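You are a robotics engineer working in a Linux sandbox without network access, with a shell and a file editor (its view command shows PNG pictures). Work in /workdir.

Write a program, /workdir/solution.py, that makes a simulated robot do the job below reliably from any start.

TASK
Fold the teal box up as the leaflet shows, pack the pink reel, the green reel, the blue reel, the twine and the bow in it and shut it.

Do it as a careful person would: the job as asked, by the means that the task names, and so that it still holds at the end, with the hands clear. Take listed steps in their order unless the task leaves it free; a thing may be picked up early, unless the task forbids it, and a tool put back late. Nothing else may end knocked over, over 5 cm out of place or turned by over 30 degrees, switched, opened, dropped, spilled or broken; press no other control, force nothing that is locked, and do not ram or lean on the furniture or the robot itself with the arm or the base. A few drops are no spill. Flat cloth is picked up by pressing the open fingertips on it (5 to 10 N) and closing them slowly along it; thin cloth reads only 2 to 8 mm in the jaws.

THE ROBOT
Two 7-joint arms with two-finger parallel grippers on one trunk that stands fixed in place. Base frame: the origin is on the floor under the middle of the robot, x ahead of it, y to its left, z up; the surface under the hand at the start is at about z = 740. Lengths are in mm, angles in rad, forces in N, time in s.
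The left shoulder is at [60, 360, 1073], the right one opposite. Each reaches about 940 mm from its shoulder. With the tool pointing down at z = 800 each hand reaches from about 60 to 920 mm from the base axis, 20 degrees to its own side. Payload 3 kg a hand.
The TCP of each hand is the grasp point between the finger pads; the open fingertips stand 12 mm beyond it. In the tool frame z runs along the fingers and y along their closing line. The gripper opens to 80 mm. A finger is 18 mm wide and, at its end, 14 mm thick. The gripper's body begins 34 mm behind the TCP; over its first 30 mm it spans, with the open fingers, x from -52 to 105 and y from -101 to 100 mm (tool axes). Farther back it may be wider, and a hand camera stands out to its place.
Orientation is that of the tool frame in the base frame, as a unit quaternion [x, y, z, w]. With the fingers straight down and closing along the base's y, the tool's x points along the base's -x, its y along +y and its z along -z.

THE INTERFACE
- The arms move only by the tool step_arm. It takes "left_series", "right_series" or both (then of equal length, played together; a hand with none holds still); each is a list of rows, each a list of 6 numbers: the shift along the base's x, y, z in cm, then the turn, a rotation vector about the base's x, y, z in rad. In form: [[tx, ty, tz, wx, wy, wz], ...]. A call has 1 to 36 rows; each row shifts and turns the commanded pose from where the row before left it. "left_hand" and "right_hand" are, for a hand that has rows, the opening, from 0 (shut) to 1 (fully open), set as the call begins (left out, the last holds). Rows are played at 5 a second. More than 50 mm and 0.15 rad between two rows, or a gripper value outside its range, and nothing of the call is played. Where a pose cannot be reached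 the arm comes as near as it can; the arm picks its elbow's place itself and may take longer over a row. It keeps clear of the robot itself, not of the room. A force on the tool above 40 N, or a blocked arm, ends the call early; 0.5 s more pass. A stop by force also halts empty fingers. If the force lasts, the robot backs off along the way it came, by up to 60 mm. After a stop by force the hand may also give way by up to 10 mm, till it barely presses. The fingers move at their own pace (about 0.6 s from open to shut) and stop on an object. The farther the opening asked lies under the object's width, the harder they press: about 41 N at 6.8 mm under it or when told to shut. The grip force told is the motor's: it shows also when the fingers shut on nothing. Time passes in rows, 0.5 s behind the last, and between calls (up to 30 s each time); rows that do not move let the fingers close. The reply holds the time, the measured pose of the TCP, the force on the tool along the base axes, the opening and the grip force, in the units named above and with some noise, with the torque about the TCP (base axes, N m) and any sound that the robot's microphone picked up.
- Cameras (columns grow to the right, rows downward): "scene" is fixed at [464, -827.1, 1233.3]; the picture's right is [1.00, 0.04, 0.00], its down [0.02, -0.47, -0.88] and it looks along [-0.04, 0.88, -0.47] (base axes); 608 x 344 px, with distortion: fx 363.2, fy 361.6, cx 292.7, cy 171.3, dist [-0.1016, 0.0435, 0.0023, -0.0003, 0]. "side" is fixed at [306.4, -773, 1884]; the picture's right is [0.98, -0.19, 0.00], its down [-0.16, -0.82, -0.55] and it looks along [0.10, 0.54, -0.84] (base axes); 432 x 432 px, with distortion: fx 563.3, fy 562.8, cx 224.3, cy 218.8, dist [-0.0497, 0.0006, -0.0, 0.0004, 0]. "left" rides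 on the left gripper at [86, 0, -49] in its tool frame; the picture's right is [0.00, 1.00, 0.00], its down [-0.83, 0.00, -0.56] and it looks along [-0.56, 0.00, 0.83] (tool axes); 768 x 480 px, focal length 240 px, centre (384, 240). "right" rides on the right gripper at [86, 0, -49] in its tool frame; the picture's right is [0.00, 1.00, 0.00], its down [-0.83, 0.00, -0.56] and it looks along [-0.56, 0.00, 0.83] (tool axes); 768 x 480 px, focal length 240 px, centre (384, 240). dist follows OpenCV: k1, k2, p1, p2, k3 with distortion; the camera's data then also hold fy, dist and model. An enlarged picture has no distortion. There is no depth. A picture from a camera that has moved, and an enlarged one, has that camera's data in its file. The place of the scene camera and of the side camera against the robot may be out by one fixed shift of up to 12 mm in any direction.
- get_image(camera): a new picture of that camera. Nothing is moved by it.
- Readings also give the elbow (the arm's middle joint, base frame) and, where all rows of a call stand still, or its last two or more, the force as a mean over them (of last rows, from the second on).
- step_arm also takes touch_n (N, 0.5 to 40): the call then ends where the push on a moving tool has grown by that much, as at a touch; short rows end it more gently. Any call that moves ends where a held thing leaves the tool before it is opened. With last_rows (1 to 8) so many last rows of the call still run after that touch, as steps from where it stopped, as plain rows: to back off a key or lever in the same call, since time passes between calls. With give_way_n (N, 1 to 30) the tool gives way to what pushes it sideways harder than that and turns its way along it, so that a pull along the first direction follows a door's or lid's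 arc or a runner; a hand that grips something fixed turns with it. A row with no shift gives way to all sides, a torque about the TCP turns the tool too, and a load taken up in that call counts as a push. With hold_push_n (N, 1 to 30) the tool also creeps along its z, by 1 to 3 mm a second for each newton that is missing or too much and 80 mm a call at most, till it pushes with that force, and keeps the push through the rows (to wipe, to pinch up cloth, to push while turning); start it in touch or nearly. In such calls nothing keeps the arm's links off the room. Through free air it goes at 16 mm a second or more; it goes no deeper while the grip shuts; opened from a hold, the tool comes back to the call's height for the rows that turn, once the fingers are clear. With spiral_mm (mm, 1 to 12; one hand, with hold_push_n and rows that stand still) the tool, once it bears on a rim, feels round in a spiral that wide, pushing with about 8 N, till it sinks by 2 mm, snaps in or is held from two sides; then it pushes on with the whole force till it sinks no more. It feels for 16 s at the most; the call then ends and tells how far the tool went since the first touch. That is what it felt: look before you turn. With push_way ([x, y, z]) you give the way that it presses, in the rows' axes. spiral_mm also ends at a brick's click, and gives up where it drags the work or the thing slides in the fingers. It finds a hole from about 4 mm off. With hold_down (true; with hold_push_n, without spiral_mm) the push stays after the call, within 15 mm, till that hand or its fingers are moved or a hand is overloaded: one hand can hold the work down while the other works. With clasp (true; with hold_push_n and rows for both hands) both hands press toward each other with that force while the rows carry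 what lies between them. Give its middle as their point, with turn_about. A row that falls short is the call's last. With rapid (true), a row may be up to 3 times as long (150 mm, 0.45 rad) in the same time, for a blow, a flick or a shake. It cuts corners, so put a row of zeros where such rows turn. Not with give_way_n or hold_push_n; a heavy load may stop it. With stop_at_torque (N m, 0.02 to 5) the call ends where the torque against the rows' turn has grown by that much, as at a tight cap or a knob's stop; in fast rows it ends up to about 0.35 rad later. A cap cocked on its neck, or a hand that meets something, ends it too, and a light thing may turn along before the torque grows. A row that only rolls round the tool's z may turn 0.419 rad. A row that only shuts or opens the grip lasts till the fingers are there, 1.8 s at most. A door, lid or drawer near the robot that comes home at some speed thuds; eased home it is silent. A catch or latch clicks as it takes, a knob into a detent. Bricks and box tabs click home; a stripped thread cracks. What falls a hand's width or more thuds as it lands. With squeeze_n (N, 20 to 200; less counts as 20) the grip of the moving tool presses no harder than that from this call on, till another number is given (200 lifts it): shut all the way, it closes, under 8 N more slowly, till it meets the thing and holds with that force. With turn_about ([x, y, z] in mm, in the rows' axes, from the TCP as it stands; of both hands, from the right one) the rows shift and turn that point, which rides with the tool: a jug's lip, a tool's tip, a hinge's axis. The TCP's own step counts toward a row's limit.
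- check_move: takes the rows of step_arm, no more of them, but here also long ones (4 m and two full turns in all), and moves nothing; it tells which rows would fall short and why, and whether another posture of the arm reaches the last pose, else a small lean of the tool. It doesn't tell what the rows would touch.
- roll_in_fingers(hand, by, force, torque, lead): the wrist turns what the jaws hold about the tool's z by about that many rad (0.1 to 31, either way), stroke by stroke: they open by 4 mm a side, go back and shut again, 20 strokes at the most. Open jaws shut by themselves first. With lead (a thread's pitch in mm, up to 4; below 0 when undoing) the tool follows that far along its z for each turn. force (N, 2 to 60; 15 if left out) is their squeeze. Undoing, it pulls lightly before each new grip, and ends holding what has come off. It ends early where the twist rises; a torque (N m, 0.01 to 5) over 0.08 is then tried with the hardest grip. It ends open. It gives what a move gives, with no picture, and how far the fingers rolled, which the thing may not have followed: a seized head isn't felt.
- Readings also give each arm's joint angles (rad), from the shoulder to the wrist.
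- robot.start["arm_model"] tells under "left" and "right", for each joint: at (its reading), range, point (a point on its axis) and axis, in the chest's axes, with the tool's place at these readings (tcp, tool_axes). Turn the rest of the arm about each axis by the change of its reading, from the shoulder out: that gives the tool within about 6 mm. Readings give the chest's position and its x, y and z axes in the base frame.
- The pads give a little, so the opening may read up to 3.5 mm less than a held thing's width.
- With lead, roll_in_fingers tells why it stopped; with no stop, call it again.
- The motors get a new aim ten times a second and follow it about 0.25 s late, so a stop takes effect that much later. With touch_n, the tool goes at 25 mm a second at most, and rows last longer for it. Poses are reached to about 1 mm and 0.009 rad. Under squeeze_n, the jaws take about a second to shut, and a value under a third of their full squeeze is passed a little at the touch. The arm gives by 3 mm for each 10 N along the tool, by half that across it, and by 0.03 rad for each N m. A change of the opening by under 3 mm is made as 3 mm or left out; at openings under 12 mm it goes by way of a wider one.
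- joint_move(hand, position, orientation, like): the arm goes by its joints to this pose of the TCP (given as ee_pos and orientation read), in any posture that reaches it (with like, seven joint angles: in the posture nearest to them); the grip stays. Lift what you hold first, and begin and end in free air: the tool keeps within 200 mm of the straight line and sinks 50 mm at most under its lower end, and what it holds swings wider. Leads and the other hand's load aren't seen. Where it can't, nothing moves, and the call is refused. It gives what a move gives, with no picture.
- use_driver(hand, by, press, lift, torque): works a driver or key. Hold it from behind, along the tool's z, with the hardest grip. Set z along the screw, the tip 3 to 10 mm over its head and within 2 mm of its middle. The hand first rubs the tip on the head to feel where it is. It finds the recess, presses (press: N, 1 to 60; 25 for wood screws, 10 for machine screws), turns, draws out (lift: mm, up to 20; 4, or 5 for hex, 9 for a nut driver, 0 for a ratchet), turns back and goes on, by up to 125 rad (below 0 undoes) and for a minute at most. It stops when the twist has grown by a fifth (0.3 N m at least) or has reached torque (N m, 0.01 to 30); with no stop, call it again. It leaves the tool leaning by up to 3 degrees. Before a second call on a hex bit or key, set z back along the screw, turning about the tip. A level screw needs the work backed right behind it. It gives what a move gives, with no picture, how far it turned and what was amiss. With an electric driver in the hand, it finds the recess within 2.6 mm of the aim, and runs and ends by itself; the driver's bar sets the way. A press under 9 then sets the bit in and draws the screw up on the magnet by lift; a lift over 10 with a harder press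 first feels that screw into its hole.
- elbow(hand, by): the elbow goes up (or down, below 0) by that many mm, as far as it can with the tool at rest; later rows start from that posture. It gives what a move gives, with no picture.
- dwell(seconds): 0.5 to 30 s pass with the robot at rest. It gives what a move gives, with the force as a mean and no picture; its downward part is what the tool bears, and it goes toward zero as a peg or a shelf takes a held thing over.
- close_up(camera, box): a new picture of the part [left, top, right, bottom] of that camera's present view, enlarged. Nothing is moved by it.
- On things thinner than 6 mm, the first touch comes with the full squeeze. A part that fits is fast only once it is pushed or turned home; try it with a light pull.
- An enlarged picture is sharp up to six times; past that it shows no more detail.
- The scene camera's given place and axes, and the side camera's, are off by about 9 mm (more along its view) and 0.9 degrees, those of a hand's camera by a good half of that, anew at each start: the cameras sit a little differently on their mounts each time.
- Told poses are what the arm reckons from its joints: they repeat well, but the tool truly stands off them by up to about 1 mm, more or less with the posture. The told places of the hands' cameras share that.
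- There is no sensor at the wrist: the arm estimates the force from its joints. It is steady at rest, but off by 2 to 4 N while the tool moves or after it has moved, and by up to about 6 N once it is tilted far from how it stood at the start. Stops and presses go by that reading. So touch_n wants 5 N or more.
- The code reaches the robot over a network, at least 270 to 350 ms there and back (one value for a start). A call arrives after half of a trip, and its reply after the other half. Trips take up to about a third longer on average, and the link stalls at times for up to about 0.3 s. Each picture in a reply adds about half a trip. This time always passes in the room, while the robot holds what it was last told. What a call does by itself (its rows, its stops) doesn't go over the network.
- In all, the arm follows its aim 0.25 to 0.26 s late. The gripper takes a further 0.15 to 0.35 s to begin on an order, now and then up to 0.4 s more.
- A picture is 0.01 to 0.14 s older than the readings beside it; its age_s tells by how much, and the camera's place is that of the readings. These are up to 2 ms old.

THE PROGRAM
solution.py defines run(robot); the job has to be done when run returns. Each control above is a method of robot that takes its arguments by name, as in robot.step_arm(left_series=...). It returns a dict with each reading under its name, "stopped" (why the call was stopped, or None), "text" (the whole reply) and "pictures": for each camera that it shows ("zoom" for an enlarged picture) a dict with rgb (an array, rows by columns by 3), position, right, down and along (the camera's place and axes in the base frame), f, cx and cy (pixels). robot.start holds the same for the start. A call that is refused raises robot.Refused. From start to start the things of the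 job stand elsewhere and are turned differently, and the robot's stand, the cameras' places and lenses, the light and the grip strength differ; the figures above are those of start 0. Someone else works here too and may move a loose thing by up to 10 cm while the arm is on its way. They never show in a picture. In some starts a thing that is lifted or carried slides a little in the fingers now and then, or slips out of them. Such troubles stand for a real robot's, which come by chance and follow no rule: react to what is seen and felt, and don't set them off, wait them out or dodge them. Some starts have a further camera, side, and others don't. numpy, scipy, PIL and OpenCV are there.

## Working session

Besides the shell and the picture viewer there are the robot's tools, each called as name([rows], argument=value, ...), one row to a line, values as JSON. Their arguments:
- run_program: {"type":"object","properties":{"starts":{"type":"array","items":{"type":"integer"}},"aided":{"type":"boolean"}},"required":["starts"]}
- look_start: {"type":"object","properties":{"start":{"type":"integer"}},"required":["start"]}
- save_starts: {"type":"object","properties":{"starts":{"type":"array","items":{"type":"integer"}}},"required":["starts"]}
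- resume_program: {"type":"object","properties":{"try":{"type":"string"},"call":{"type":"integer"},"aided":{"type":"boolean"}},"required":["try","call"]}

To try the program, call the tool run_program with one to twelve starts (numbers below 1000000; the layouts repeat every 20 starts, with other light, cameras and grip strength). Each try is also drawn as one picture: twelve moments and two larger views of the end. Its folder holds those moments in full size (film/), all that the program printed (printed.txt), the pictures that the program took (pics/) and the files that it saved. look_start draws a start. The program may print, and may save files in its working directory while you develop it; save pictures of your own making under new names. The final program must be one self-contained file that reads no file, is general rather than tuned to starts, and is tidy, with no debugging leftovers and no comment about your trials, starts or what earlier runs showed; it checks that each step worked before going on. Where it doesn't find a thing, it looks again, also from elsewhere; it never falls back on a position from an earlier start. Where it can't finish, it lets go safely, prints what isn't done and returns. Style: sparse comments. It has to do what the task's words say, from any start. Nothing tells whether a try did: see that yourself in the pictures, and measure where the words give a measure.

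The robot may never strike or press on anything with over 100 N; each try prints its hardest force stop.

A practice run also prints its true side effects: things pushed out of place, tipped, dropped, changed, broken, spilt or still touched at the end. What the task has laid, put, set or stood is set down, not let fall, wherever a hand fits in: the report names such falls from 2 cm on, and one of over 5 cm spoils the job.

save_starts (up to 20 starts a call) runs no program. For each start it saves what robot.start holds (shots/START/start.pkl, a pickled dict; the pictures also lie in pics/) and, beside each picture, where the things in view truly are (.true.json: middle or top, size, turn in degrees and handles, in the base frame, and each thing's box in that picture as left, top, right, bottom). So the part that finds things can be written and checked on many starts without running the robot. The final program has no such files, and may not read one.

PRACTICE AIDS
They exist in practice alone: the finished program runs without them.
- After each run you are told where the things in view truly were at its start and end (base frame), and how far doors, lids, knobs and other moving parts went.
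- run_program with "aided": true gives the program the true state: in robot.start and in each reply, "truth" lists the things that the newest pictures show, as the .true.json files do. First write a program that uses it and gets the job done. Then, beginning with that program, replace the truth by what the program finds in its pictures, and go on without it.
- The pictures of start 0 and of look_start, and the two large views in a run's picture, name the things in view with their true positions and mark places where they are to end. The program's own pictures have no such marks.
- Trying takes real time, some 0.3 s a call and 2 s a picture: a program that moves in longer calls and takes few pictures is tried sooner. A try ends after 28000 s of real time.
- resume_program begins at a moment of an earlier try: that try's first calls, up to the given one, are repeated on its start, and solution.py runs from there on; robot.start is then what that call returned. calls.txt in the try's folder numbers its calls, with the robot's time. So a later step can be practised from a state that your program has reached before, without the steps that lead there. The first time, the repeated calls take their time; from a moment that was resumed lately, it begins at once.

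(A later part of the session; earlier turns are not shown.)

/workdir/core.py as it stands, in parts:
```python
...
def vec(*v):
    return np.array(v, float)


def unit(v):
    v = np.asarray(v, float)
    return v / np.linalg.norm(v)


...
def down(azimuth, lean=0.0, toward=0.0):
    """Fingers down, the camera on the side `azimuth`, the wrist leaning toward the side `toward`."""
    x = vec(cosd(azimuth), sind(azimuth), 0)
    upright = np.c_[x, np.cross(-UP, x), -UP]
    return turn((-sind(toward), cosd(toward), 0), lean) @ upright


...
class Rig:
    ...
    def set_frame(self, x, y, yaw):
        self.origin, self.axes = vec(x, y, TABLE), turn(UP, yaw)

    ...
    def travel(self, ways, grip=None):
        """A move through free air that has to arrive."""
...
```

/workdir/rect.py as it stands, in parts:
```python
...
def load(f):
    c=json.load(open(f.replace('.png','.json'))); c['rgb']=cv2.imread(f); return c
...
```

```bash
cd /workdir && cat > kin.py <<'E'


class Arm:
    """An arm's kinematics and its outline as spheres, in the base frame."""

    def __init__(self, start, hand):
        model, chest = start['arm_model'][hand], np.array(start['chest position'])
        self.zero, self.limits = np.array(model['at']), np.array(model['range'])
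        self.points, self.axes = np.array(model['point']) + chest, np.array([unit(a) for a in model['axis']])
        self.tcp, self.tool = np.array(model['tcp']) + chest, np.array(model['tool_axes']).T
        self.bulge = 1 if hand == R else BULGE_L

    def chain(self, q):
        """The joints' points and axes and the tool's place and axes."""
        rot, shift, points, axes = np.eye(3), np.zeros(3), [], []
        for point, axis, angle in zip(self.points, self.axes, q - self.zero):
            points.append(rot @ point + shift)
            axes.append(rot @ axis)
            rot = rot @ Rot.from_rotvec(axis * angle).as_matrix()
            shift = points[-1] - rot @ point
        return np.array(points), np.array(axes), rot @ self.tcp + shift, rot @ self.tool

    def spheres(self, q):
        points, axes, tcp, tool = self.chain(q)
        elbow, wrist, side = points[3], points[5], axes[5] * self.bulge
        back = np.cross(axes[3], np.cross(elbow - wrist, axes[3]))
        fore = unit(axes[4] * np.sign(axes[4] @ back))
        head = tcp - 207 * tool[:, 2]
        body = [(elbow, 75)] + [(wrist + t * fore + s * side, r) for t, s, r in FOREARM]
        body += [(wrist + (head - wrist) * k + 5 * side, 50) for k in (0, 0.5, 1)]
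        body += [(tcp + tool @ vec(*p), r) for *p, r in HAND]
        return np.array([p for p, _ in body]), np.array([r for _, r in body], float)


FOREARM = [(330, 0, 58), (270, 0, 58), (215, 0, 56), (170, 40, 45), (120, 70, 38), (60, 82, 42), (0, 80, 50)]
HAND = ([(0, 0, -245, 46), (0, 0, -165, 46), (0, 0, -125, 46), (0, 65, -125, 32), (0, -65, -125, 32), (86, 0, -49, 22),
         (55, 0, -80, 15), (-34, 0, -82, 22), (0, 0, -5, 20)]
        + [(0, y, z, 30) for y in (-72, -36, 0, 36, 72) for z in (-62, -92)])
BULGE_L = 1
E
cat rect.py | head -40; cat > ov.py <<'E'
import pickle,sys
exec(open('core.py').read()); exec(open('kin.py').read())
def proj(c,P):
    d=np.asarray(P)-np.array(c['position']); z=d@c['along']; x=d@c['right']/z; y=d@c['down']/z
    if c.get('dist') is not None:
        k=c['dist']; r2=x*x+y*y; s=1+k[0]*r2+k[1]*r2*r2; x,y=x*s,y*s
    return np.c_[c['cx']+c['f']*x,c['cy']+c.get('fy',c['f'])*y],c['f']/z
ims=[]
for a in sys.argv[1:]:
    n,cam=a.split(':'); s=pickle.load(open(f'shots/{n}/start.pkl','rb')); c=s['pictures'][cam]; K=2
    im=cv2.resize(c['rgb'][:,:,::-1],None,fx=K,fy=K,interpolation=cv2.INTER_CUBIC)
    for h,col in ((L,(0,0,255)),(R,(0,160,0))):
        P,r=Arm(s,h).spheres(np.array(s[h+'_joint angles']))
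        u,k=proj(c,P)
        for (x,y),rr in zip(u,r*k):
            if 0<rr<200: cv2.circle(im,(int(x*K),int(y*K)),int(rr*K),col,1)
    ims.append(cv2.resize(im,(int(im.shape[1]*560/im.shape[0]),560),interpolation=cv2.INTER_AREA))
cv2.imwrite('pics/m.png',np.hstack(ims))
E
python3 ov.py 1:scene 2:side
```

```text
import cv2, json, numpy as np
def load(f):
    c=json.load(open(f.replace('.png','.json'))); c['rgb']=cv2.imread(f); return c
def proj(c,P):
    d=P-np.array(c['position'])
    x=d@np.array(c['right']);y=d@np.array(c['down']);z=d@np.array(c['along'])
    return np.stack([c['cx']+c['f']*x/z,c['cy']+c['f']*y/z],-1),z
def rect(c,o,u,v,w,h,s):
    g=np.mgrid[0:h,0:w].astype(float)
    P=o+g[1][...,None]*u/s+g[0][...,None]*v/s
    p,z=proj(c,P)
    return cv2.remap(c['rgb'],p[...,0].astype('f'),p[...,1].astype('f'),cv2.INTER_CUBIC)
```

View /workdir/pics/m.png

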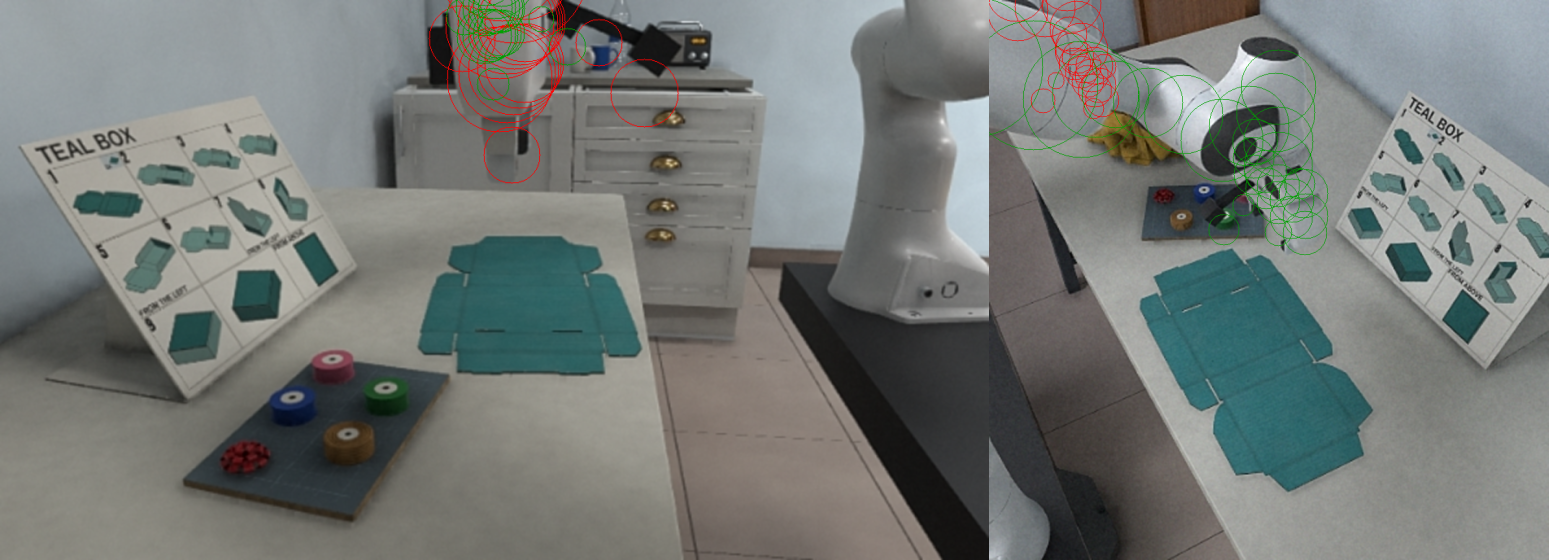

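```bash
cd /workdir && cat > mk.sh <<'E'
#!/bin/bash
cat core.py kin.py steps.py dev.py e.py > solution.py; python3 -c "import ast;ast.parse(open('solution.py').read())"
E
cat > e.py <<'E'
import pickle
def main(g):
    out=[]
    g.set_frame(0,0,0)
    g.travel({L:[(vec(500,150,150),down(90))],R:[(vec(300,-250,450),down(-120,45,-120))]})
    out.append(g.robot.get_image(camera=R))
    g.travel({L:[(vec(500,250,350),down(90))],R:[(vec(500,-250,250),down(-90))]})
    g.travel({L:[(vec(300,250,450),down(120,45,120))],R:[(vec(500,-150,150),down(-90))]})
    out.append(g.robot.get_image(camera=L))
    pickle.dump((out,g.last,g.robot.start),open('views.pkl','wb'))
    print(list(out[0]))
E
./mk.sh
```

```text
(no output)
```

run_program(starts=[11])

```text
start 11: the program ran to its end; ended at 10 s after 5 calls; force stops 0; side effects: none; picture: runs/045_start11/film.png
truly, at the start (base frame, mm): teal box middle [591.0, -224.0, 741.0], turned 178.0 degrees; pink reel middle [423.0, 232.0, 757.0], turned -162.0 degrees; teal box inside top [590.0, -226.0, 743.0], turned 178.0 degrees; green reel middle [512.0, 216.0, 757.0], turned -162.0 degrees; blue reel middle [449.0, 152.0, 757.0], turned -162.0 degrees; twine middle [538.0, 136.0, 757.0], turned -162.0 degrees; bow middle [475.0, 72.0, 757.0], turned -162.0 degrees; gift wrap work board middle [487.0, 164.0, 744.0], turned -162.0 degrees; teal box front wall middle [594.0, -119.0, 741.0], turned to -0.0 degrees (shut 90.0, open 0.0); teal box wall top middle [594.0, -92.0, 741.0], turned to -0.0 degrees (shut 90.0, open 0.0); teal box inner wall middle [595.0, -66.0, 741.0], turned to 0.0 degrees (shut 90.0, open 0.0); teal box right front ear middle [484.0, -114.0, 741.0], turned to -0.0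 degrees (shut 90.0, open 0.0); teal box right side middle [480.0, -221.0, 741.0], turned to 0.0 degrees (shut 90.0, open 0.0); teal box left front ear middle [704.0, -120.0, 741.0], turned to -0.0 degrees (shut 90.0, open 0.0); yellow t-shirt middle [601.0, 509.0, 770.0], its own corners (two of the hem, then the upper outer ends) [[571.0, 497.0, 751.0], [596.0, 492.0, 741.0], [661.0, 424.0, 741.0], [578.0, 610.0, 742.0]], the middle of its top edge [647.0, 527.0, 742.0], 22% lying open; teal box left side middle [701.0, -227.0, 741.0], turned to 0.0 degrees (shut 90.0, open 0.0)
truly, at the end (base frame, mm): teal box middle [591.0, -224.0, 741.0], turned 178.0 degrees; pink reel middle [423.0, 232.0, 757.0], turned -162.0 degrees; teal box inside top [590.0, -226.0, 743.0], turned 178.0 degrees; green reel middle [512.0, 216.0, 757.0], turned -162.0 degrees; blue reel middle [449.0, 152.0, 757.0], turned -162.0 degrees; twine middle [538.0, 136.0, 757.0], turned -162.0 degrees; bow middle [475.0, 72.0, 757.0], turned -162.0 degrees; teal box right front ear middle [484.0, -114.0, 741.0], turned to -0.0 degrees (shut 90.0, open 0.0); teal box right side middle [480.0, -221.0, 741.0], turned to 0.0 degrees (shut 90.0, open 0.0); teal box front wall middle [594.0, -119.0, 741.0], turned to -0.0 degrees (shut 90.0, open 0.0); teal box wall top middle [594.0, -92.0, 741.0], turned to -0.0 degrees (shut 90.0, open 0.0); teal box inner wall middle [595.0, -66.0, 741.0], turned to 0.0 degrees (shut 90.0, open 0.0); teal box right back ear middle [478.0, -326.0, 741.0], turned to 0.0 degrees (shut 90.0, open 0.0); teal box back wall middle [588.0, -330.0, 741.0], turned to -0.0 degrees (shut 90.0, open 0.0); teal box left front ear middle [704.0, -120.0, 741.0], turned to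 -0.0 degrees (shut 90.0, open 0.0); teal box left side middle [701.0, -227.0, 741.0], turned to 0.0 degrees (shut 90.0, open 0.0)
truly, parts that move: teal box front wall turns from 90 (shut) to 0 (open) degrees: -0 at the start, -0 to -0 on the way, -0 at the end; teal box wall top turns from 90 (shut) to 0 (open) degrees: -0 at the start, -0 to -0 on the way, -0 at the end; teal box inner wall turns from 90 (shut) to 0 (open) degrees: 0 at the start, 0 to 0 on the way, 0 at the end; teal box right front ear turns from 90 (shut) to 0 (open) degrees: -0 at the start, -0 to -0 on the way, -0 at the end; teal box right side turns from 90 (shut) to 0 (open) degrees: 0 at the start, 0 to 0 on the way, 0 at the end; teal box left front ear turns from 90 (shut) to 0 (open) degrees: -0 at the start, -0 to -0 on the way, -0 at the end; teal box left side turns from 90 (shut) to 0 (open) degrees: 0 at the start, 0 to 0 on the way, 0 at the end; teal box right back ear turns from 90 (shut) to 0 (open) degrees: 0 at the start, 0 to 0 on the way, 0 at the end
['stopped', 'text', 'taken', 'pictures']
```

```bash
cd /workdir && ls && cat core.py
```

```text
core.py
dev.py
e.py
e1.py
e2.py
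e3.py
geo.py
kin.py
lib.py
lst.py
mk.sh
mont.py
ov.py
pics
r1.py
rect.py
runs
shots
solution.py
start0
steps.py
top.py
import numpy as np
import cv2
from scipy.spatial.transform import Rotation as Rot

L, R = 'left', 'right'
TABLE = 740.0
UP = np.array([0.0, 0.0, 1.0])


def vec(*v):
    return np.array(v, float)


def unit(v):
    v = np.asarray(v, float)
    return v / np.linalg.norm(v)


def turn(axis, deg):
    return Rot.from_rotvec(unit(axis) * np.radians(deg)).as_matrix()


def sind(a):
    return np.sin(np.radians(a))


def cosd(a):
    return np.cos(np.radians(a))


def down(azimuth, lean=0.0, toward=0.0):
    """Fingers down, the camera on the side `azimuth`, the wrist leaning toward the side `toward`."""
    x = vec(cosd(azimuth), sind(azimuth), 0)
    upright = np.c_[x, np.cross(-UP, x), -UP]
    return turn((-sind(toward), cosd(toward), 0), lean) @ upright


class Trouble(Exception):
    pass


class Rig:
    """Both arms, commanded in a work frame that lies on the table."""

    def __init__(self, robot):
        self.robot = robot
        self.last = robot.start
        self.origin, self.axes = vec(0, 0, TABLE), np.eye(3)
        self.aim = {h: self.measured(h) for h in (L, R)}

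    def set_frame(self, x, y, yaw):
        self.origin, self.axes = vec(x, y, TABLE), turn(UP, yaw)

    def measured(self, hand):
        return (np.array(self.last[hand + '_ee_pos'], float),
                Rot.from_quat(self.last[hand + '_orientation']).as_matrix())

    def pos(self, hand):
        return self.axes.T @ (self.measured(hand)[0] - self.origin)

    def aim_pos(self, hand):
        return self.axes.T @ (self.aim[hand][0] - self.origin)

    def aim_rot(self, hand):
        return self.axes.T @ self.aim[hand][1]

    def force(self, hand):
        return self.axes.T @ np.array(self.last[hand + '_force'], float)

    def width(self, hand):
        return self.last[hand + '_grip_width']

    def outward(self, hand):
        """The level direction from the arm's shoulder to its hand."""
        shoulder = vec(60, 360 if hand == L else -360, 0)
        return self.axes.T @ unit((self.measured(hand)[0] - shoulder) * (1, 1, 0))

    def rows(self, hand, way):
        """Poses, one a row, through way points (position, rotation or None, mm a row)."""
        p0, r0 = self.aim[hand]
        poses = []
        for point in way:
            p, r, step = (*point, 40.0)[:3]
            p1 = self.origin + self.axes @ np.asarray(p, float)
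            r1 = r0 if r is None else self.axes @ r
            rv = Rot.from_matrix(r1 @ r0.T).as_rotvec()
            n = int(max(1, np.ceil(np.linalg.norm(p1 - p0) / step), np.ceil(np.linalg.norm(rv) / 0.13)))
            poses += [(p0 + (p1 - p0) * k / n, Rot.from_rotvec(rv * k / n).as_matrix() @ r0)
                      for k in range(1, n + 1)]
            p0, r0 = p1, r1
        return poses

    def move(self, ways, grip=None, rest=0, **options):
        """Plays the ways {hand: way points}; gives why the move was stopped, or None."""
        plan = {h: self.rows(h, way) for h, way in ways.items()}
        n = max(len(p) for p in plan.values()) + rest
        plan = {h: p + p[-1:] * (n - len(p)) for h, p in plan.items()}
        for i in range(0, n, 36):
            args = dict(options)
            for h, poses in plan.items():
                series = []
                for p, r in poses[i:i + 36]:
                    p0, r0 = self.aim[h]
                    series.append(np.r_[(p - p0) / 10, Rot.from_matrix(r @ r0.T).as_rotvec()].tolist())
                    self.aim[h] = (p, r)
                args[h + '_series'] = series
                if grip and h in grip:
                    args[h + '_hand'] = float(np.clip(grip[h] / 80, 0, 1))
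            self.last = self.robot.step_arm(**args)
            why = self.last['stopped'] or ('out of reach' if 'out of reach' in self.last['text'] else None)
            self.log(plan, why)
            if why:
                for h in plan:
                    self.aim[h] = self.measured(h)
                return why
        return None

    def log(self, hands, why):
        pass

    def go(self, hand, *way, grip=None, **options):
        return self.move({hand: way}, None if grip is None else {hand: grip}, **options)

    def sync(self, hand):
        self.aim[hand] = self.measured(hand)

    def travel(self, ways, grip=None):
        """A move through free air that has to arrive."""
        for _ in range(2):
            why = self.move(ways, grip, rest=1)
            late = [h for h in ways if np.linalg.norm(self.measured(h)[0] - self.aim[h][0]) > 2.5]
            if not why and not late:
                return
            if why and 'force' in why:
                break
            for h in late:
                self.sync(h)
            ways = {h: way[-1:] for h, way in ways.items()}
        raise Trouble('an arm did not get where it was sent')

    def come_down(self, hand, p, rot, grip, height=130.0):
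        """Goes over the place at a safe height, pauses there and sinks to it."""
        above = vec(p[0], p[1], max(height, p[2] + 30))
        self.travel({hand: [(above, rot)] * 3 + [(p + 50 * UP, rot, 25), (p + 6 * UP, rot, 12), (p, rot, 3)]}, {hand: grip})

    def rise(self, *hands, to=130.0, grip=None):
        """Takes the hands straight up, out of any contact."""
        ways = {}
        for h in hands:
            p = self.aim_pos(h)
            ways[h] = [(p + 24 * UP, None, 8), (vec(p[0], p[1], max(to, p[2] + 40)), None)]
        self.move(ways, grip, rest=2)
        for h in hands:
            self.sync(h)

    def touch(self, hand, way, reach, step=0.7, force=6.0):
        """Feels along `way`; gives the TCP's place at the touch, or None."""
        why = self.go(hand, (self.aim_pos(hand) + unit(way) * reach, None, step), touch_n=force)
        return self.pos(hand) if why and 'force' in why else None

    def press(self, hand, bias=(0, 0), reach=14.0, force=24.0):
        """Comes down on the work and keeps pressing it to the table."""
        p = self.touch(hand, -UP, reach, step=1.0)
        if p is None:
            raise Trouble('nothing was felt under the holding hand')
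        shift = vec(*bias, 0) - 0.1 * force * self.outward(hand)
        self.go(hand, (p + shift, None, np.linalg.norm(shift) / 9.5), rest=2,
                hold_push_n=force, hold_down=True, push_way=[0, 0, -1])
        return p
```

```bash
cd /workdir && cat kin.py steps.py dev.py e.py mk.sh
```

```text
class Arm:
    """An arm's kinematics and its outline as spheres, in the base frame."""

    def __init__(self, start, hand):
        model, chest = start['arm_model'][hand], np.array(start['chest position'])
        self.zero, self.limits = np.array(model['at']), np.array(model['range'])
        self.points, self.axes = np.array(model['point']) + chest, np.array([unit(a) for a in model['axis']])
        self.tcp, self.tool = np.array(model['tcp']) + chest, np.array(model['tool_axes']).T
        self.bulge = 1 if hand == R else BULGE_L

    def chain(self, q):
        """The joints' points and axes and the tool's place and axes."""
        rot, shift, points, axes = np.eye(3), np.zeros(3), [], []
        for point, axis, angle in zip(self.points, self.axes, q - self.zero):
            points.append(rot @ point + shift)
            axes.append(rot @ axis)
            rot = rot @ Rot.from_rotvec(axis * angle).as_matrix()
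            shift = points[-1] - rot @ point
        return np.array(points), np.array(axes), rot @ self.tcp + shift, rot @ self.tool

    def spheres(self, q):
        points, axes, tcp, tool = self.chain(q)
        elbow, wrist, side = points[3], points[5], axes[5] * self.bulge
        back = np.cross(axes[3], np.cross(elbow - wrist, axes[3]))
        fore = unit(axes[4] * np.sign(axes[4] @ back))
        head = tcp - 207 * tool[:, 2]
        body = [(elbow, 75)] + [(wrist + t * fore + s * side, r) for t, s, r in FOREARM]
        body += [(wrist + (head - wrist) * k + 5 * side, 50) for k in (0, 0.5, 1)]
        body += [(tcp + tool @ vec(*p), r) for *p, r in HAND]
        return np.array([p for p, _ in body]), np.array([r for _, r in body], float)


FOREARM = [(330, 0, 58), (270, 0, 58), (215, 0, 56), (170, 40, 45), (120, 70, 38), (60, 82, 42), (0, 80, 50)]
HAND = ([(0, 0, -245, 46), (0, 0, -165, 46), (0, 0, -125, 46), (0, 65, -125, 32), (0, -65, -125, 32), (86, 0, -49, 22),
         (55, 0, -80, 15), (-34, 0, -82, 22), (0, 0, -5, 20)]
        + [(0, y, z, 30) for y in (-72, -36, 0, 36, 72) for z in (-62, -92)])
BULGE_L = 1


CARD = 3.0
TIP = 12.0
FINGER = 13.0
FINGER_HALF = 8.5


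def tcp_for(rot, point, way, gap=0.0):
    """The TCP that puts the foot of the finger's back that faces `way` at `point`."""
    side = np.sign(rot[:, 1] @ way)
    low = FINGER_HALF * abs(rot[2, 0])
    return point - rot @ vec(0, side * (gap / 2 + FINGER), TIP) + low * UP


def grip_edge(rig, hand, rot, edge, out):
    """Sets the back of the shut fingers against a flat panel's edge, just over the table."""
    start = tcp_for(rot, edge + 5 * out, -out)
    rig.come_down(hand, start + 4 * UP, rot, 0)
    floor = rig.touch(hand, -UP, 13, step=0.4)
    if floor is None:
        raise Trouble('the table was not felt')
    start[2] = floor[2] + 1.5
    rig.go(hand, (start + 1.5 * UP, rot, 1.5), (start - out, rot, 0.6))
    hit = rig.touch(hand, -out, 10, step=0.5, force=5)
    if hit is None:
        return None
    return vec(hit[0], hit[1], floor[2] + 0.3 - 0.7 * out @ rig.outward(hand))


def fold_up(rig, hand, rot, hinge, out, width, over, times=2):
    """Lifts a flat panel by its edge, then bends it on to `over` degrees with the fingertip."""
    foot = grip_edge(rig, hand, rot, hinge + width * out, out)
    if foot is None:
        return False
    pivot = foot - width * out

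    def by_edge(a):
        return pivot + (width - 4 - 0.1 * a) * cosd(a) * out + width * sind(a) * UP

    def by_face(a):
        if a <= 90:
            reach, height = width * cosd(a) + CARD / 2 * sind(a) - 3, max(5.0, width * sind(a) - 11)
        else:
            r = min((width - 12) / sind(a), width - 7)
            reach, height = r * cosd(a) - 1.5 * sind(a), r * sind(a) + CARD / 2 + 1.5 * cosd(a)
        return pivot + reach * out + height * UP

    rig.go(hand, (foot + out, rot, 1), (by_edge(0), rot, 1.7), rest=2)
    rig.show([hand], 'pushed %s' % foot.round(1))
    rig.go(hand, *[(by_edge(a), rot, 3) for a in range(5, 51, 5)], rest=2)
    rig.show([hand], 'lifted')
    rig.go(hand, *[(by_edge(a) + (50 - a) / 3 * out, rot, 6) for a in (40, 30, 20)], (foot + 5 * out + 5 * UP, rot, 4),
           *[(by_face(a), rot, 4) for a in range(20, 90, 10)])
    there = [(by_face(a), rot, 6) for a in range(90, over - 4, 10)] + [(by_face(over), rot, 3)] * 2
    back = [(by_face(a), rot, 8) for a in range(over - 10, 65, -10)]
    rig.go(hand, *there)
    rig.show([hand]); rig.snap('max')
    rig.go(hand, *(back + there) * (times - 1), *back, (by_face(70) + 12 * out, rot, 6))
    return True


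def hold(rig, hand, rot, x, y, bias=(0, 0), top=CARD, force=24, gap=80):
    spot = vec(x, y, top + TIP)
    rig.come_down(hand, spot + 7 * UP, rot, gap)
    rig.press(hand, bias, force=force)
    rig.true_frame(); rig.show([hand], 'held')


def fold_side(rig, s, gap):
    out = vec(s, 0, 0)
    rot = down(90)
    hold(rig, L, down(-90, 3, -90), -31 * s, -56, (1.5 * s, 0), gap=gap)
    fold_up(rig, R, rot, vec(86.5 * s, 56, 0), out, 47, 166, 2)
    rig.snap('rest')
    rig.rise(R)
    rig.rise(L)
    rig.snap('free')


def fold_ear(rig, hand, s, end, tilt=8.0, over=170):
    """Sweeps the ear at the corner (s, end) round with the shut fingers."""
    rot = down(90 * end, 12, 90 * end)

    def spot(a, r=40.0):
        height = 45 - 12 * min(a, 120) / 120
        hinge = vec(s * (86.5 + height * sind(tilt)), 78 * end, 0)
        along = vec(-s * sind(a), end * cosd(a), 0)
        face = vec(s * cosd(a), end * sind(a), 0)
        reach = CARD / 2 + FINGER * abs(cosd(a)) + FINGER_HALF * abs(sind(a))
        return hinge + r * along + reach * face + (30 + TIP) * UP

    start = spot(0) + vec(40 * s, 0, 0)
    rig.come_down(hand, start, rot, 0)
    back = [(spot(a), rot, 8) for a in range(over - 15, 80, -15)]
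    there = [(spot(over), rot, 4)] * 2
    rig.go(hand, *[(spot(a), rot, 6) for a in range(0, over, 15)], *there)
    rig.show([hand]); rig.snap('ear max')
    rig.go(hand, *back, *back[::-1], *there, *back, (spot(70), rot, 8))
    rig.rise(hand)


def raise_front(rig):
    out, rot, x = vec(0, -1, 0), down(180), -15
    foot = grip_edge(rig, L, rot, vec(x, -182, 0), out)
    pivot = foot - 100.5 * out

    def by_edge(a):
        return pivot + (97.5 - 0.07 * a) * cosd(a) * out + (100.5 - 0.07 * a) * sind(a) * UP

    rig.go(L, (foot + out, rot, 1), (by_edge(0), rot, 2.5), rest=2)
    rig.go(L, *[(by_edge(a), rot, 4) for a in range(5, 61, 5)], rest=2)
    rig.show([L]); rig.snap('lifted')
    rig.go(L, *[(by_edge(a) + (60 - a) / 2 * out, rot, 8) for a in (50, 40, 30, 20)], rest=2)
    rig.snap('rest')
    rig.rise(L)


def stand_side(rig, hand, s, end):
    rot = down(90 * end, 12, 90 * end)
    start = vec(130 * s, 60 * end, 37 + TIP)
    rig.come_down(hand, start, rot, 0)
    rig.go(hand, (vec(100 * s, start[1], start[2]), rot, 5), rest=2)
    rig.go(hand, (start, rot, 5))
    rig.rise(hand)


def roll_front(rig):
    rot, x = down(180), -15

    def at(y, z, gap=50):
        return vec(x, y - gap / 2 - FINGER, z + TIP), rot, 4

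    def over(a):
        r = 48 - 13 * a / 70
        return -82 + r * sind(a) - 1.5 * cosd(a), 48.5 + r * cosd(a) + 5 * sind(a)

    def up(a):
        return -81.5 - 100.5 * cosd(a) - 1.5 * sind(a), 1.5 + 100.5 * sind(a) - 1.5 * cosd(a) - (12 - 7 * (a - 30) / 60)

    rig.come_down(L, at(-185, 36)[0], rot, 50)
    for way in ([up(a) for a in range(25, 91, 5)], [over(10), over(20)], [over(30), over(40)], [over(50), over(60)],
                [over(70), (-42, 61)], [(-38, 54)], [(-35, 46)], [(-33, 38)]):
        why = rig.go(L, *[at(*p) for p in way], rest=2)
        rig.show(); rig.snap(str(np.round(way[-1])), half=130)
        if why:
            raise Trouble(why)


def slide_tray(rig, x, y, yaw):
    rot, p = down(180), vec(-15, -78, 30)
    rig.come_down(L, p, rot, 30)
    rig.go(L, (p, rot), grip=0, rest=5)
    rig.set_frame(x, y, yaw)
    rig.go(L, (p + 0.5 * UP, rot, 10), rest=2)
    rig.go(L, (p, rot), grip=30, rest=4)
    rig.rise(L)


def fold_flap(rig):
    hold(rig, L, down(180), -35, 135, (0, 1.5))
    fold_up(rig, R, down(0), vec(52, 281, 0), vec(0, 1, 0), 38, 120, 1)
    rig.snap('rest')
    rig.rise(R)
    rig.rise(L)


def fold_wings(rig):
    hold(rig, L, down(-90), 0, 146, gap=70)
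    for s in (1, -1):
        fold_up(rig, R, down(90), vec(82.6 * s, 248, 0), vec(s, 0, 0), 36.4, 176, 2)
        rig.snap('rest')
        rig.rise(R)
    rig.rise(L)


def fold_back_ears(rig):
    hold(rig, L, down(-90), 0, -78, top=51.5)
    for s in (1, -1):
        fold_ear(rig, R, s, 1, tilt=1.5)
        rig.snap('rest')


# ---- development helpers
import traceback
SHORT={'right side':'rs','left side':'ls','right front ear':'rfe','left front ear':'lfe','right back ear':'rbe','left back ear':'lbe','front wall':'fw','wall top':'wt','inner wall':'iw','back wall':'bw','lid':'lid','right lid wing':'rw','left lid wing':'lw','lid flap':'fl'}
class Dev(Rig):
    verbose=False
    def __init__(s,robot):
        super().__init__(robot); s.T={}; s.note(robot.start)
        s.cams={}
    def note(s,r):
        for t in (r.get('truth') or []): s.T[t['name']]=t
    def log(s,hands,why):
        extra=[l for l in s.last['text'].split('\n') if not l.startswith(('stops so far','time','left_','right_','chest','left joints','right joints','stopped'))]
        odd=why and 'as much as was asked' not in why
        far=[h for h in hands if not why and np.linalg.norm((s.measured(h)[0]-s.aim[h][0])[:2])>2.5+0.45*np.linalg.norm(s.force(h))]
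        if s.verbose or odd or extra or far: s.show(hands,('OFF ' if far else '')+(why or '')[:(30 if not odd else 160)]+' '.join(e[:160] for e in extra))
    def show(s,hands=(L,R),msg=''):
        o=f"t{s.last['time']:.0f}"
        for h in hands:
            o+=f" {h[0].upper()} {s.pos(h).round(1).tolist()} e{(s.pos(h)-s.aim_pos(h)).round(1).tolist()} F{s.force(h).round(1).tolist()} g{s.width(h)}"
        print(o.replace(', ',','),msg)
    def pix(s,cam,P):
        if cam not in s.cams:
            r=s.robot.get_image(camera=cam); s.cams[cam]=r['pictures'][cam]
        c=s.cams[cam]; d=s.origin+s.axes@np.array(P,float)-np.array(c['position']); z=d@c['along']
        return vec(c['cx']+c['f']*(d@c['right'])/z,c['cy']+c['f']*(d@c['down'])/z),c['f']/z,c['rgb'].shape
    focus=(0,0,20)
    def snap(s,tag='',cam='side',P=None,half=190,say=True):
        P=s.focus if P is None else P
        if cam in ('side','scene'):
            u,k,sh=s.pix(cam,P); w=half*k; hh=w*sh[0]/sh[1]
            r=s.robot.close_up(camera=cam,box=[int(max(0,u[0]-w)),int(max(0,u[1]-hh)),int(min(u[0]+w,sh[1])),int(min(u[1]+hh,sh[0]))])
        else: r=s.robot.get_image(camera=cam)
        s.note(r)
        if say and r.get('truth'):
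            o=[]
            for t in sorted(r['truth'],key=lambda t:t['name']):
                n=t['name']
                if n=='teal box':
                    c=s.axes.T@(np.array(t['centre'])-s.origin); o.append(f"BOX({c[0]:.0f},{c[1]:.0f},{c[2]:.0f} yaw{t['yaw']:.0f} tilt{t['tilt']:.0f})")
                elif n.startswith('teal') and 'now' in t and abs(t['now'])>1: o.append(f"{SHORT.get(n[9:],n[9:])}={t['now']:.0f}")
            print('  ',tag,' '.join(o))
        return r
    def true_frame(s):
        if 'teal box' not in s.T: s.note(s.robot.get_image(camera='side'))
        else: s.snap(say=False,half=120,P=(0,0,20)) if s.axes[0,0]!=1 else None
        b=s.T['teal box']; s.set_frame(b['centre'][0],b['centre'][1],b['yaw'])
def run(robot):
    try: main(Dev(robot))
    except Trouble as e: print('TROUBLE',e,traceback.format_exc().split('\n')[-8:-3:2])
import pickle
def main(g):
    out=[]
    g.set_frame(0,0,0)
    g.travel({L:[(vec(500,150,150),down(90))],R:[(vec(300,-250,450),down(-120,45,-120))]})
    out.append(g.robot.get_image(camera=R))
    g.travel({L:[(vec(500,250,350),down(90))],R:[(vec(500,-250,250),down(-90))]})
    g.travel({L:[(vec(300,250,450),down(120,45,120))],R:[(vec(500,-150,150),down(-90))]})
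    out.append(g.robot.get_image(camera=L))
    pickle.dump((out,g.last,g.robot.start),open('views.pkl','wb'))
    print(list(out[0]))
#!/bin/bash
cat core.py kin.py steps.py dev.py e.py > solution.py; python3 -c "import ast;ast.parse(open('solution.py').read())"
```

```bash
cd /workdir && ls runs/045_start11 runs/045_start11/pics && cat ov.py && cat mont.py
```

```text
runs/045_start11:
calls.txt
film
film.png
pics
printed.txt
solution.py
views.pkl

runs/045_start11/pics:
000_left.json
000_left.png
000_right.json
000_right.png
000_scene.json
000_scene.png
000_side.json
000_side.png
002_right.json
002_right.png
006_left.json
006_left.png
import pickle,sys
exec(open('core.py').read()); exec(open('kin.py').read())
def proj(c,P):
    d=np.asarray(P)-np.array(c['position']); z=d@c['along']; x=d@c['right']/z; y=d@c['down']/z
    if c.get('dist') is not None:
        k=c['dist']; r2=x*x+y*y; s=1+k[0]*r2+k[1]*r2*r2; x,y=x*s,y*s
    return np.c_[c['cx']+c['f']*x,c['cy']+c.get('fy',c['f'])*y],c['f']/z
ims=[]
for a in sys.argv[1:]:
    n,cam=a.split(':'); s=pickle.load(open(f'shots/{n}/start.pkl','rb')); c=s['pictures'][cam]; K=2
    im=cv2.resize(c['rgb'][:,:,::-1],None,fx=K,fy=K,interpolation=cv2.INTER_CUBIC)
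    for h,col in ((L,(0,0,255)),(R,(0,160,0))):
        P,r=Arm(s,h).spheres(np.array(s[h+'_joint angles']))
        u,k=proj(c,P)
        for (x,y),rr in zip(u,r*k):
            if 0<rr<200: cv2.circle(im,(int(x*K),int(y*K)),int(rr*K),col,1)
    ims.append(cv2.resize(im,(int(im.shape[1]*560/im.shape[0]),560),interpolation=cv2.INTER_AREA))
cv2.imwrite('pics/m.png',np.hstack(ims))
import sys,cv2,numpy as np,glob,os
# usage: mont.py run cols width [indices of non-start pics]
run=sorted(glob.glob('runs/*'))[-1] if sys.argv[1]=='L' else glob.glob(f'runs/{int(sys.argv[1]):03d}_*')[0]
cols=int(sys.argv[2]); w=int(sys.argv[3])
fs=[f for f in sorted(glob.glob(run+'/pics/*.png')) if not os.path.basename(f).startswith('000')]
if len(sys.argv)>4:
    sel=[]
    for a in sys.argv[4:]:
        if ':' in a:
            i,j=a.split(':'); sel+=fs[(int(i) if i else None):(int(j) if j else None)]
        else: sel.append(fs[int(a)])
    fs=sel
ims=[]
for f in fs:
    im=cv2.imread(f); im=cv2.resize(im,(w,int(im.shape[0]*w/im.shape[1])),interpolation=cv2.INTER_AREA)
    im=np.clip(im*1.25,0,255).astype('u1')
    cv2.putText(im,os.path.basename(f)[:-4],(2,12),0,0.45,(0,0,255),1); ims.append(im)
rows=[]
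for i in range(0,len(ims),cols):
    r=ims[i:i+cols]; h=max(x.shape[0] for x in r)
    r=[np.pad(x,((0,h-x.shape[0]),(0,0),(0,0))) for x in r]; r=np.hstack(r)
    rows.append(np.pad(r,((0,0),(0,cols*w-r.shape[1]),(0,0))))
cv2.imwrite('pics/m.png',np.vstack(rows)); print(run,len(fs))
```

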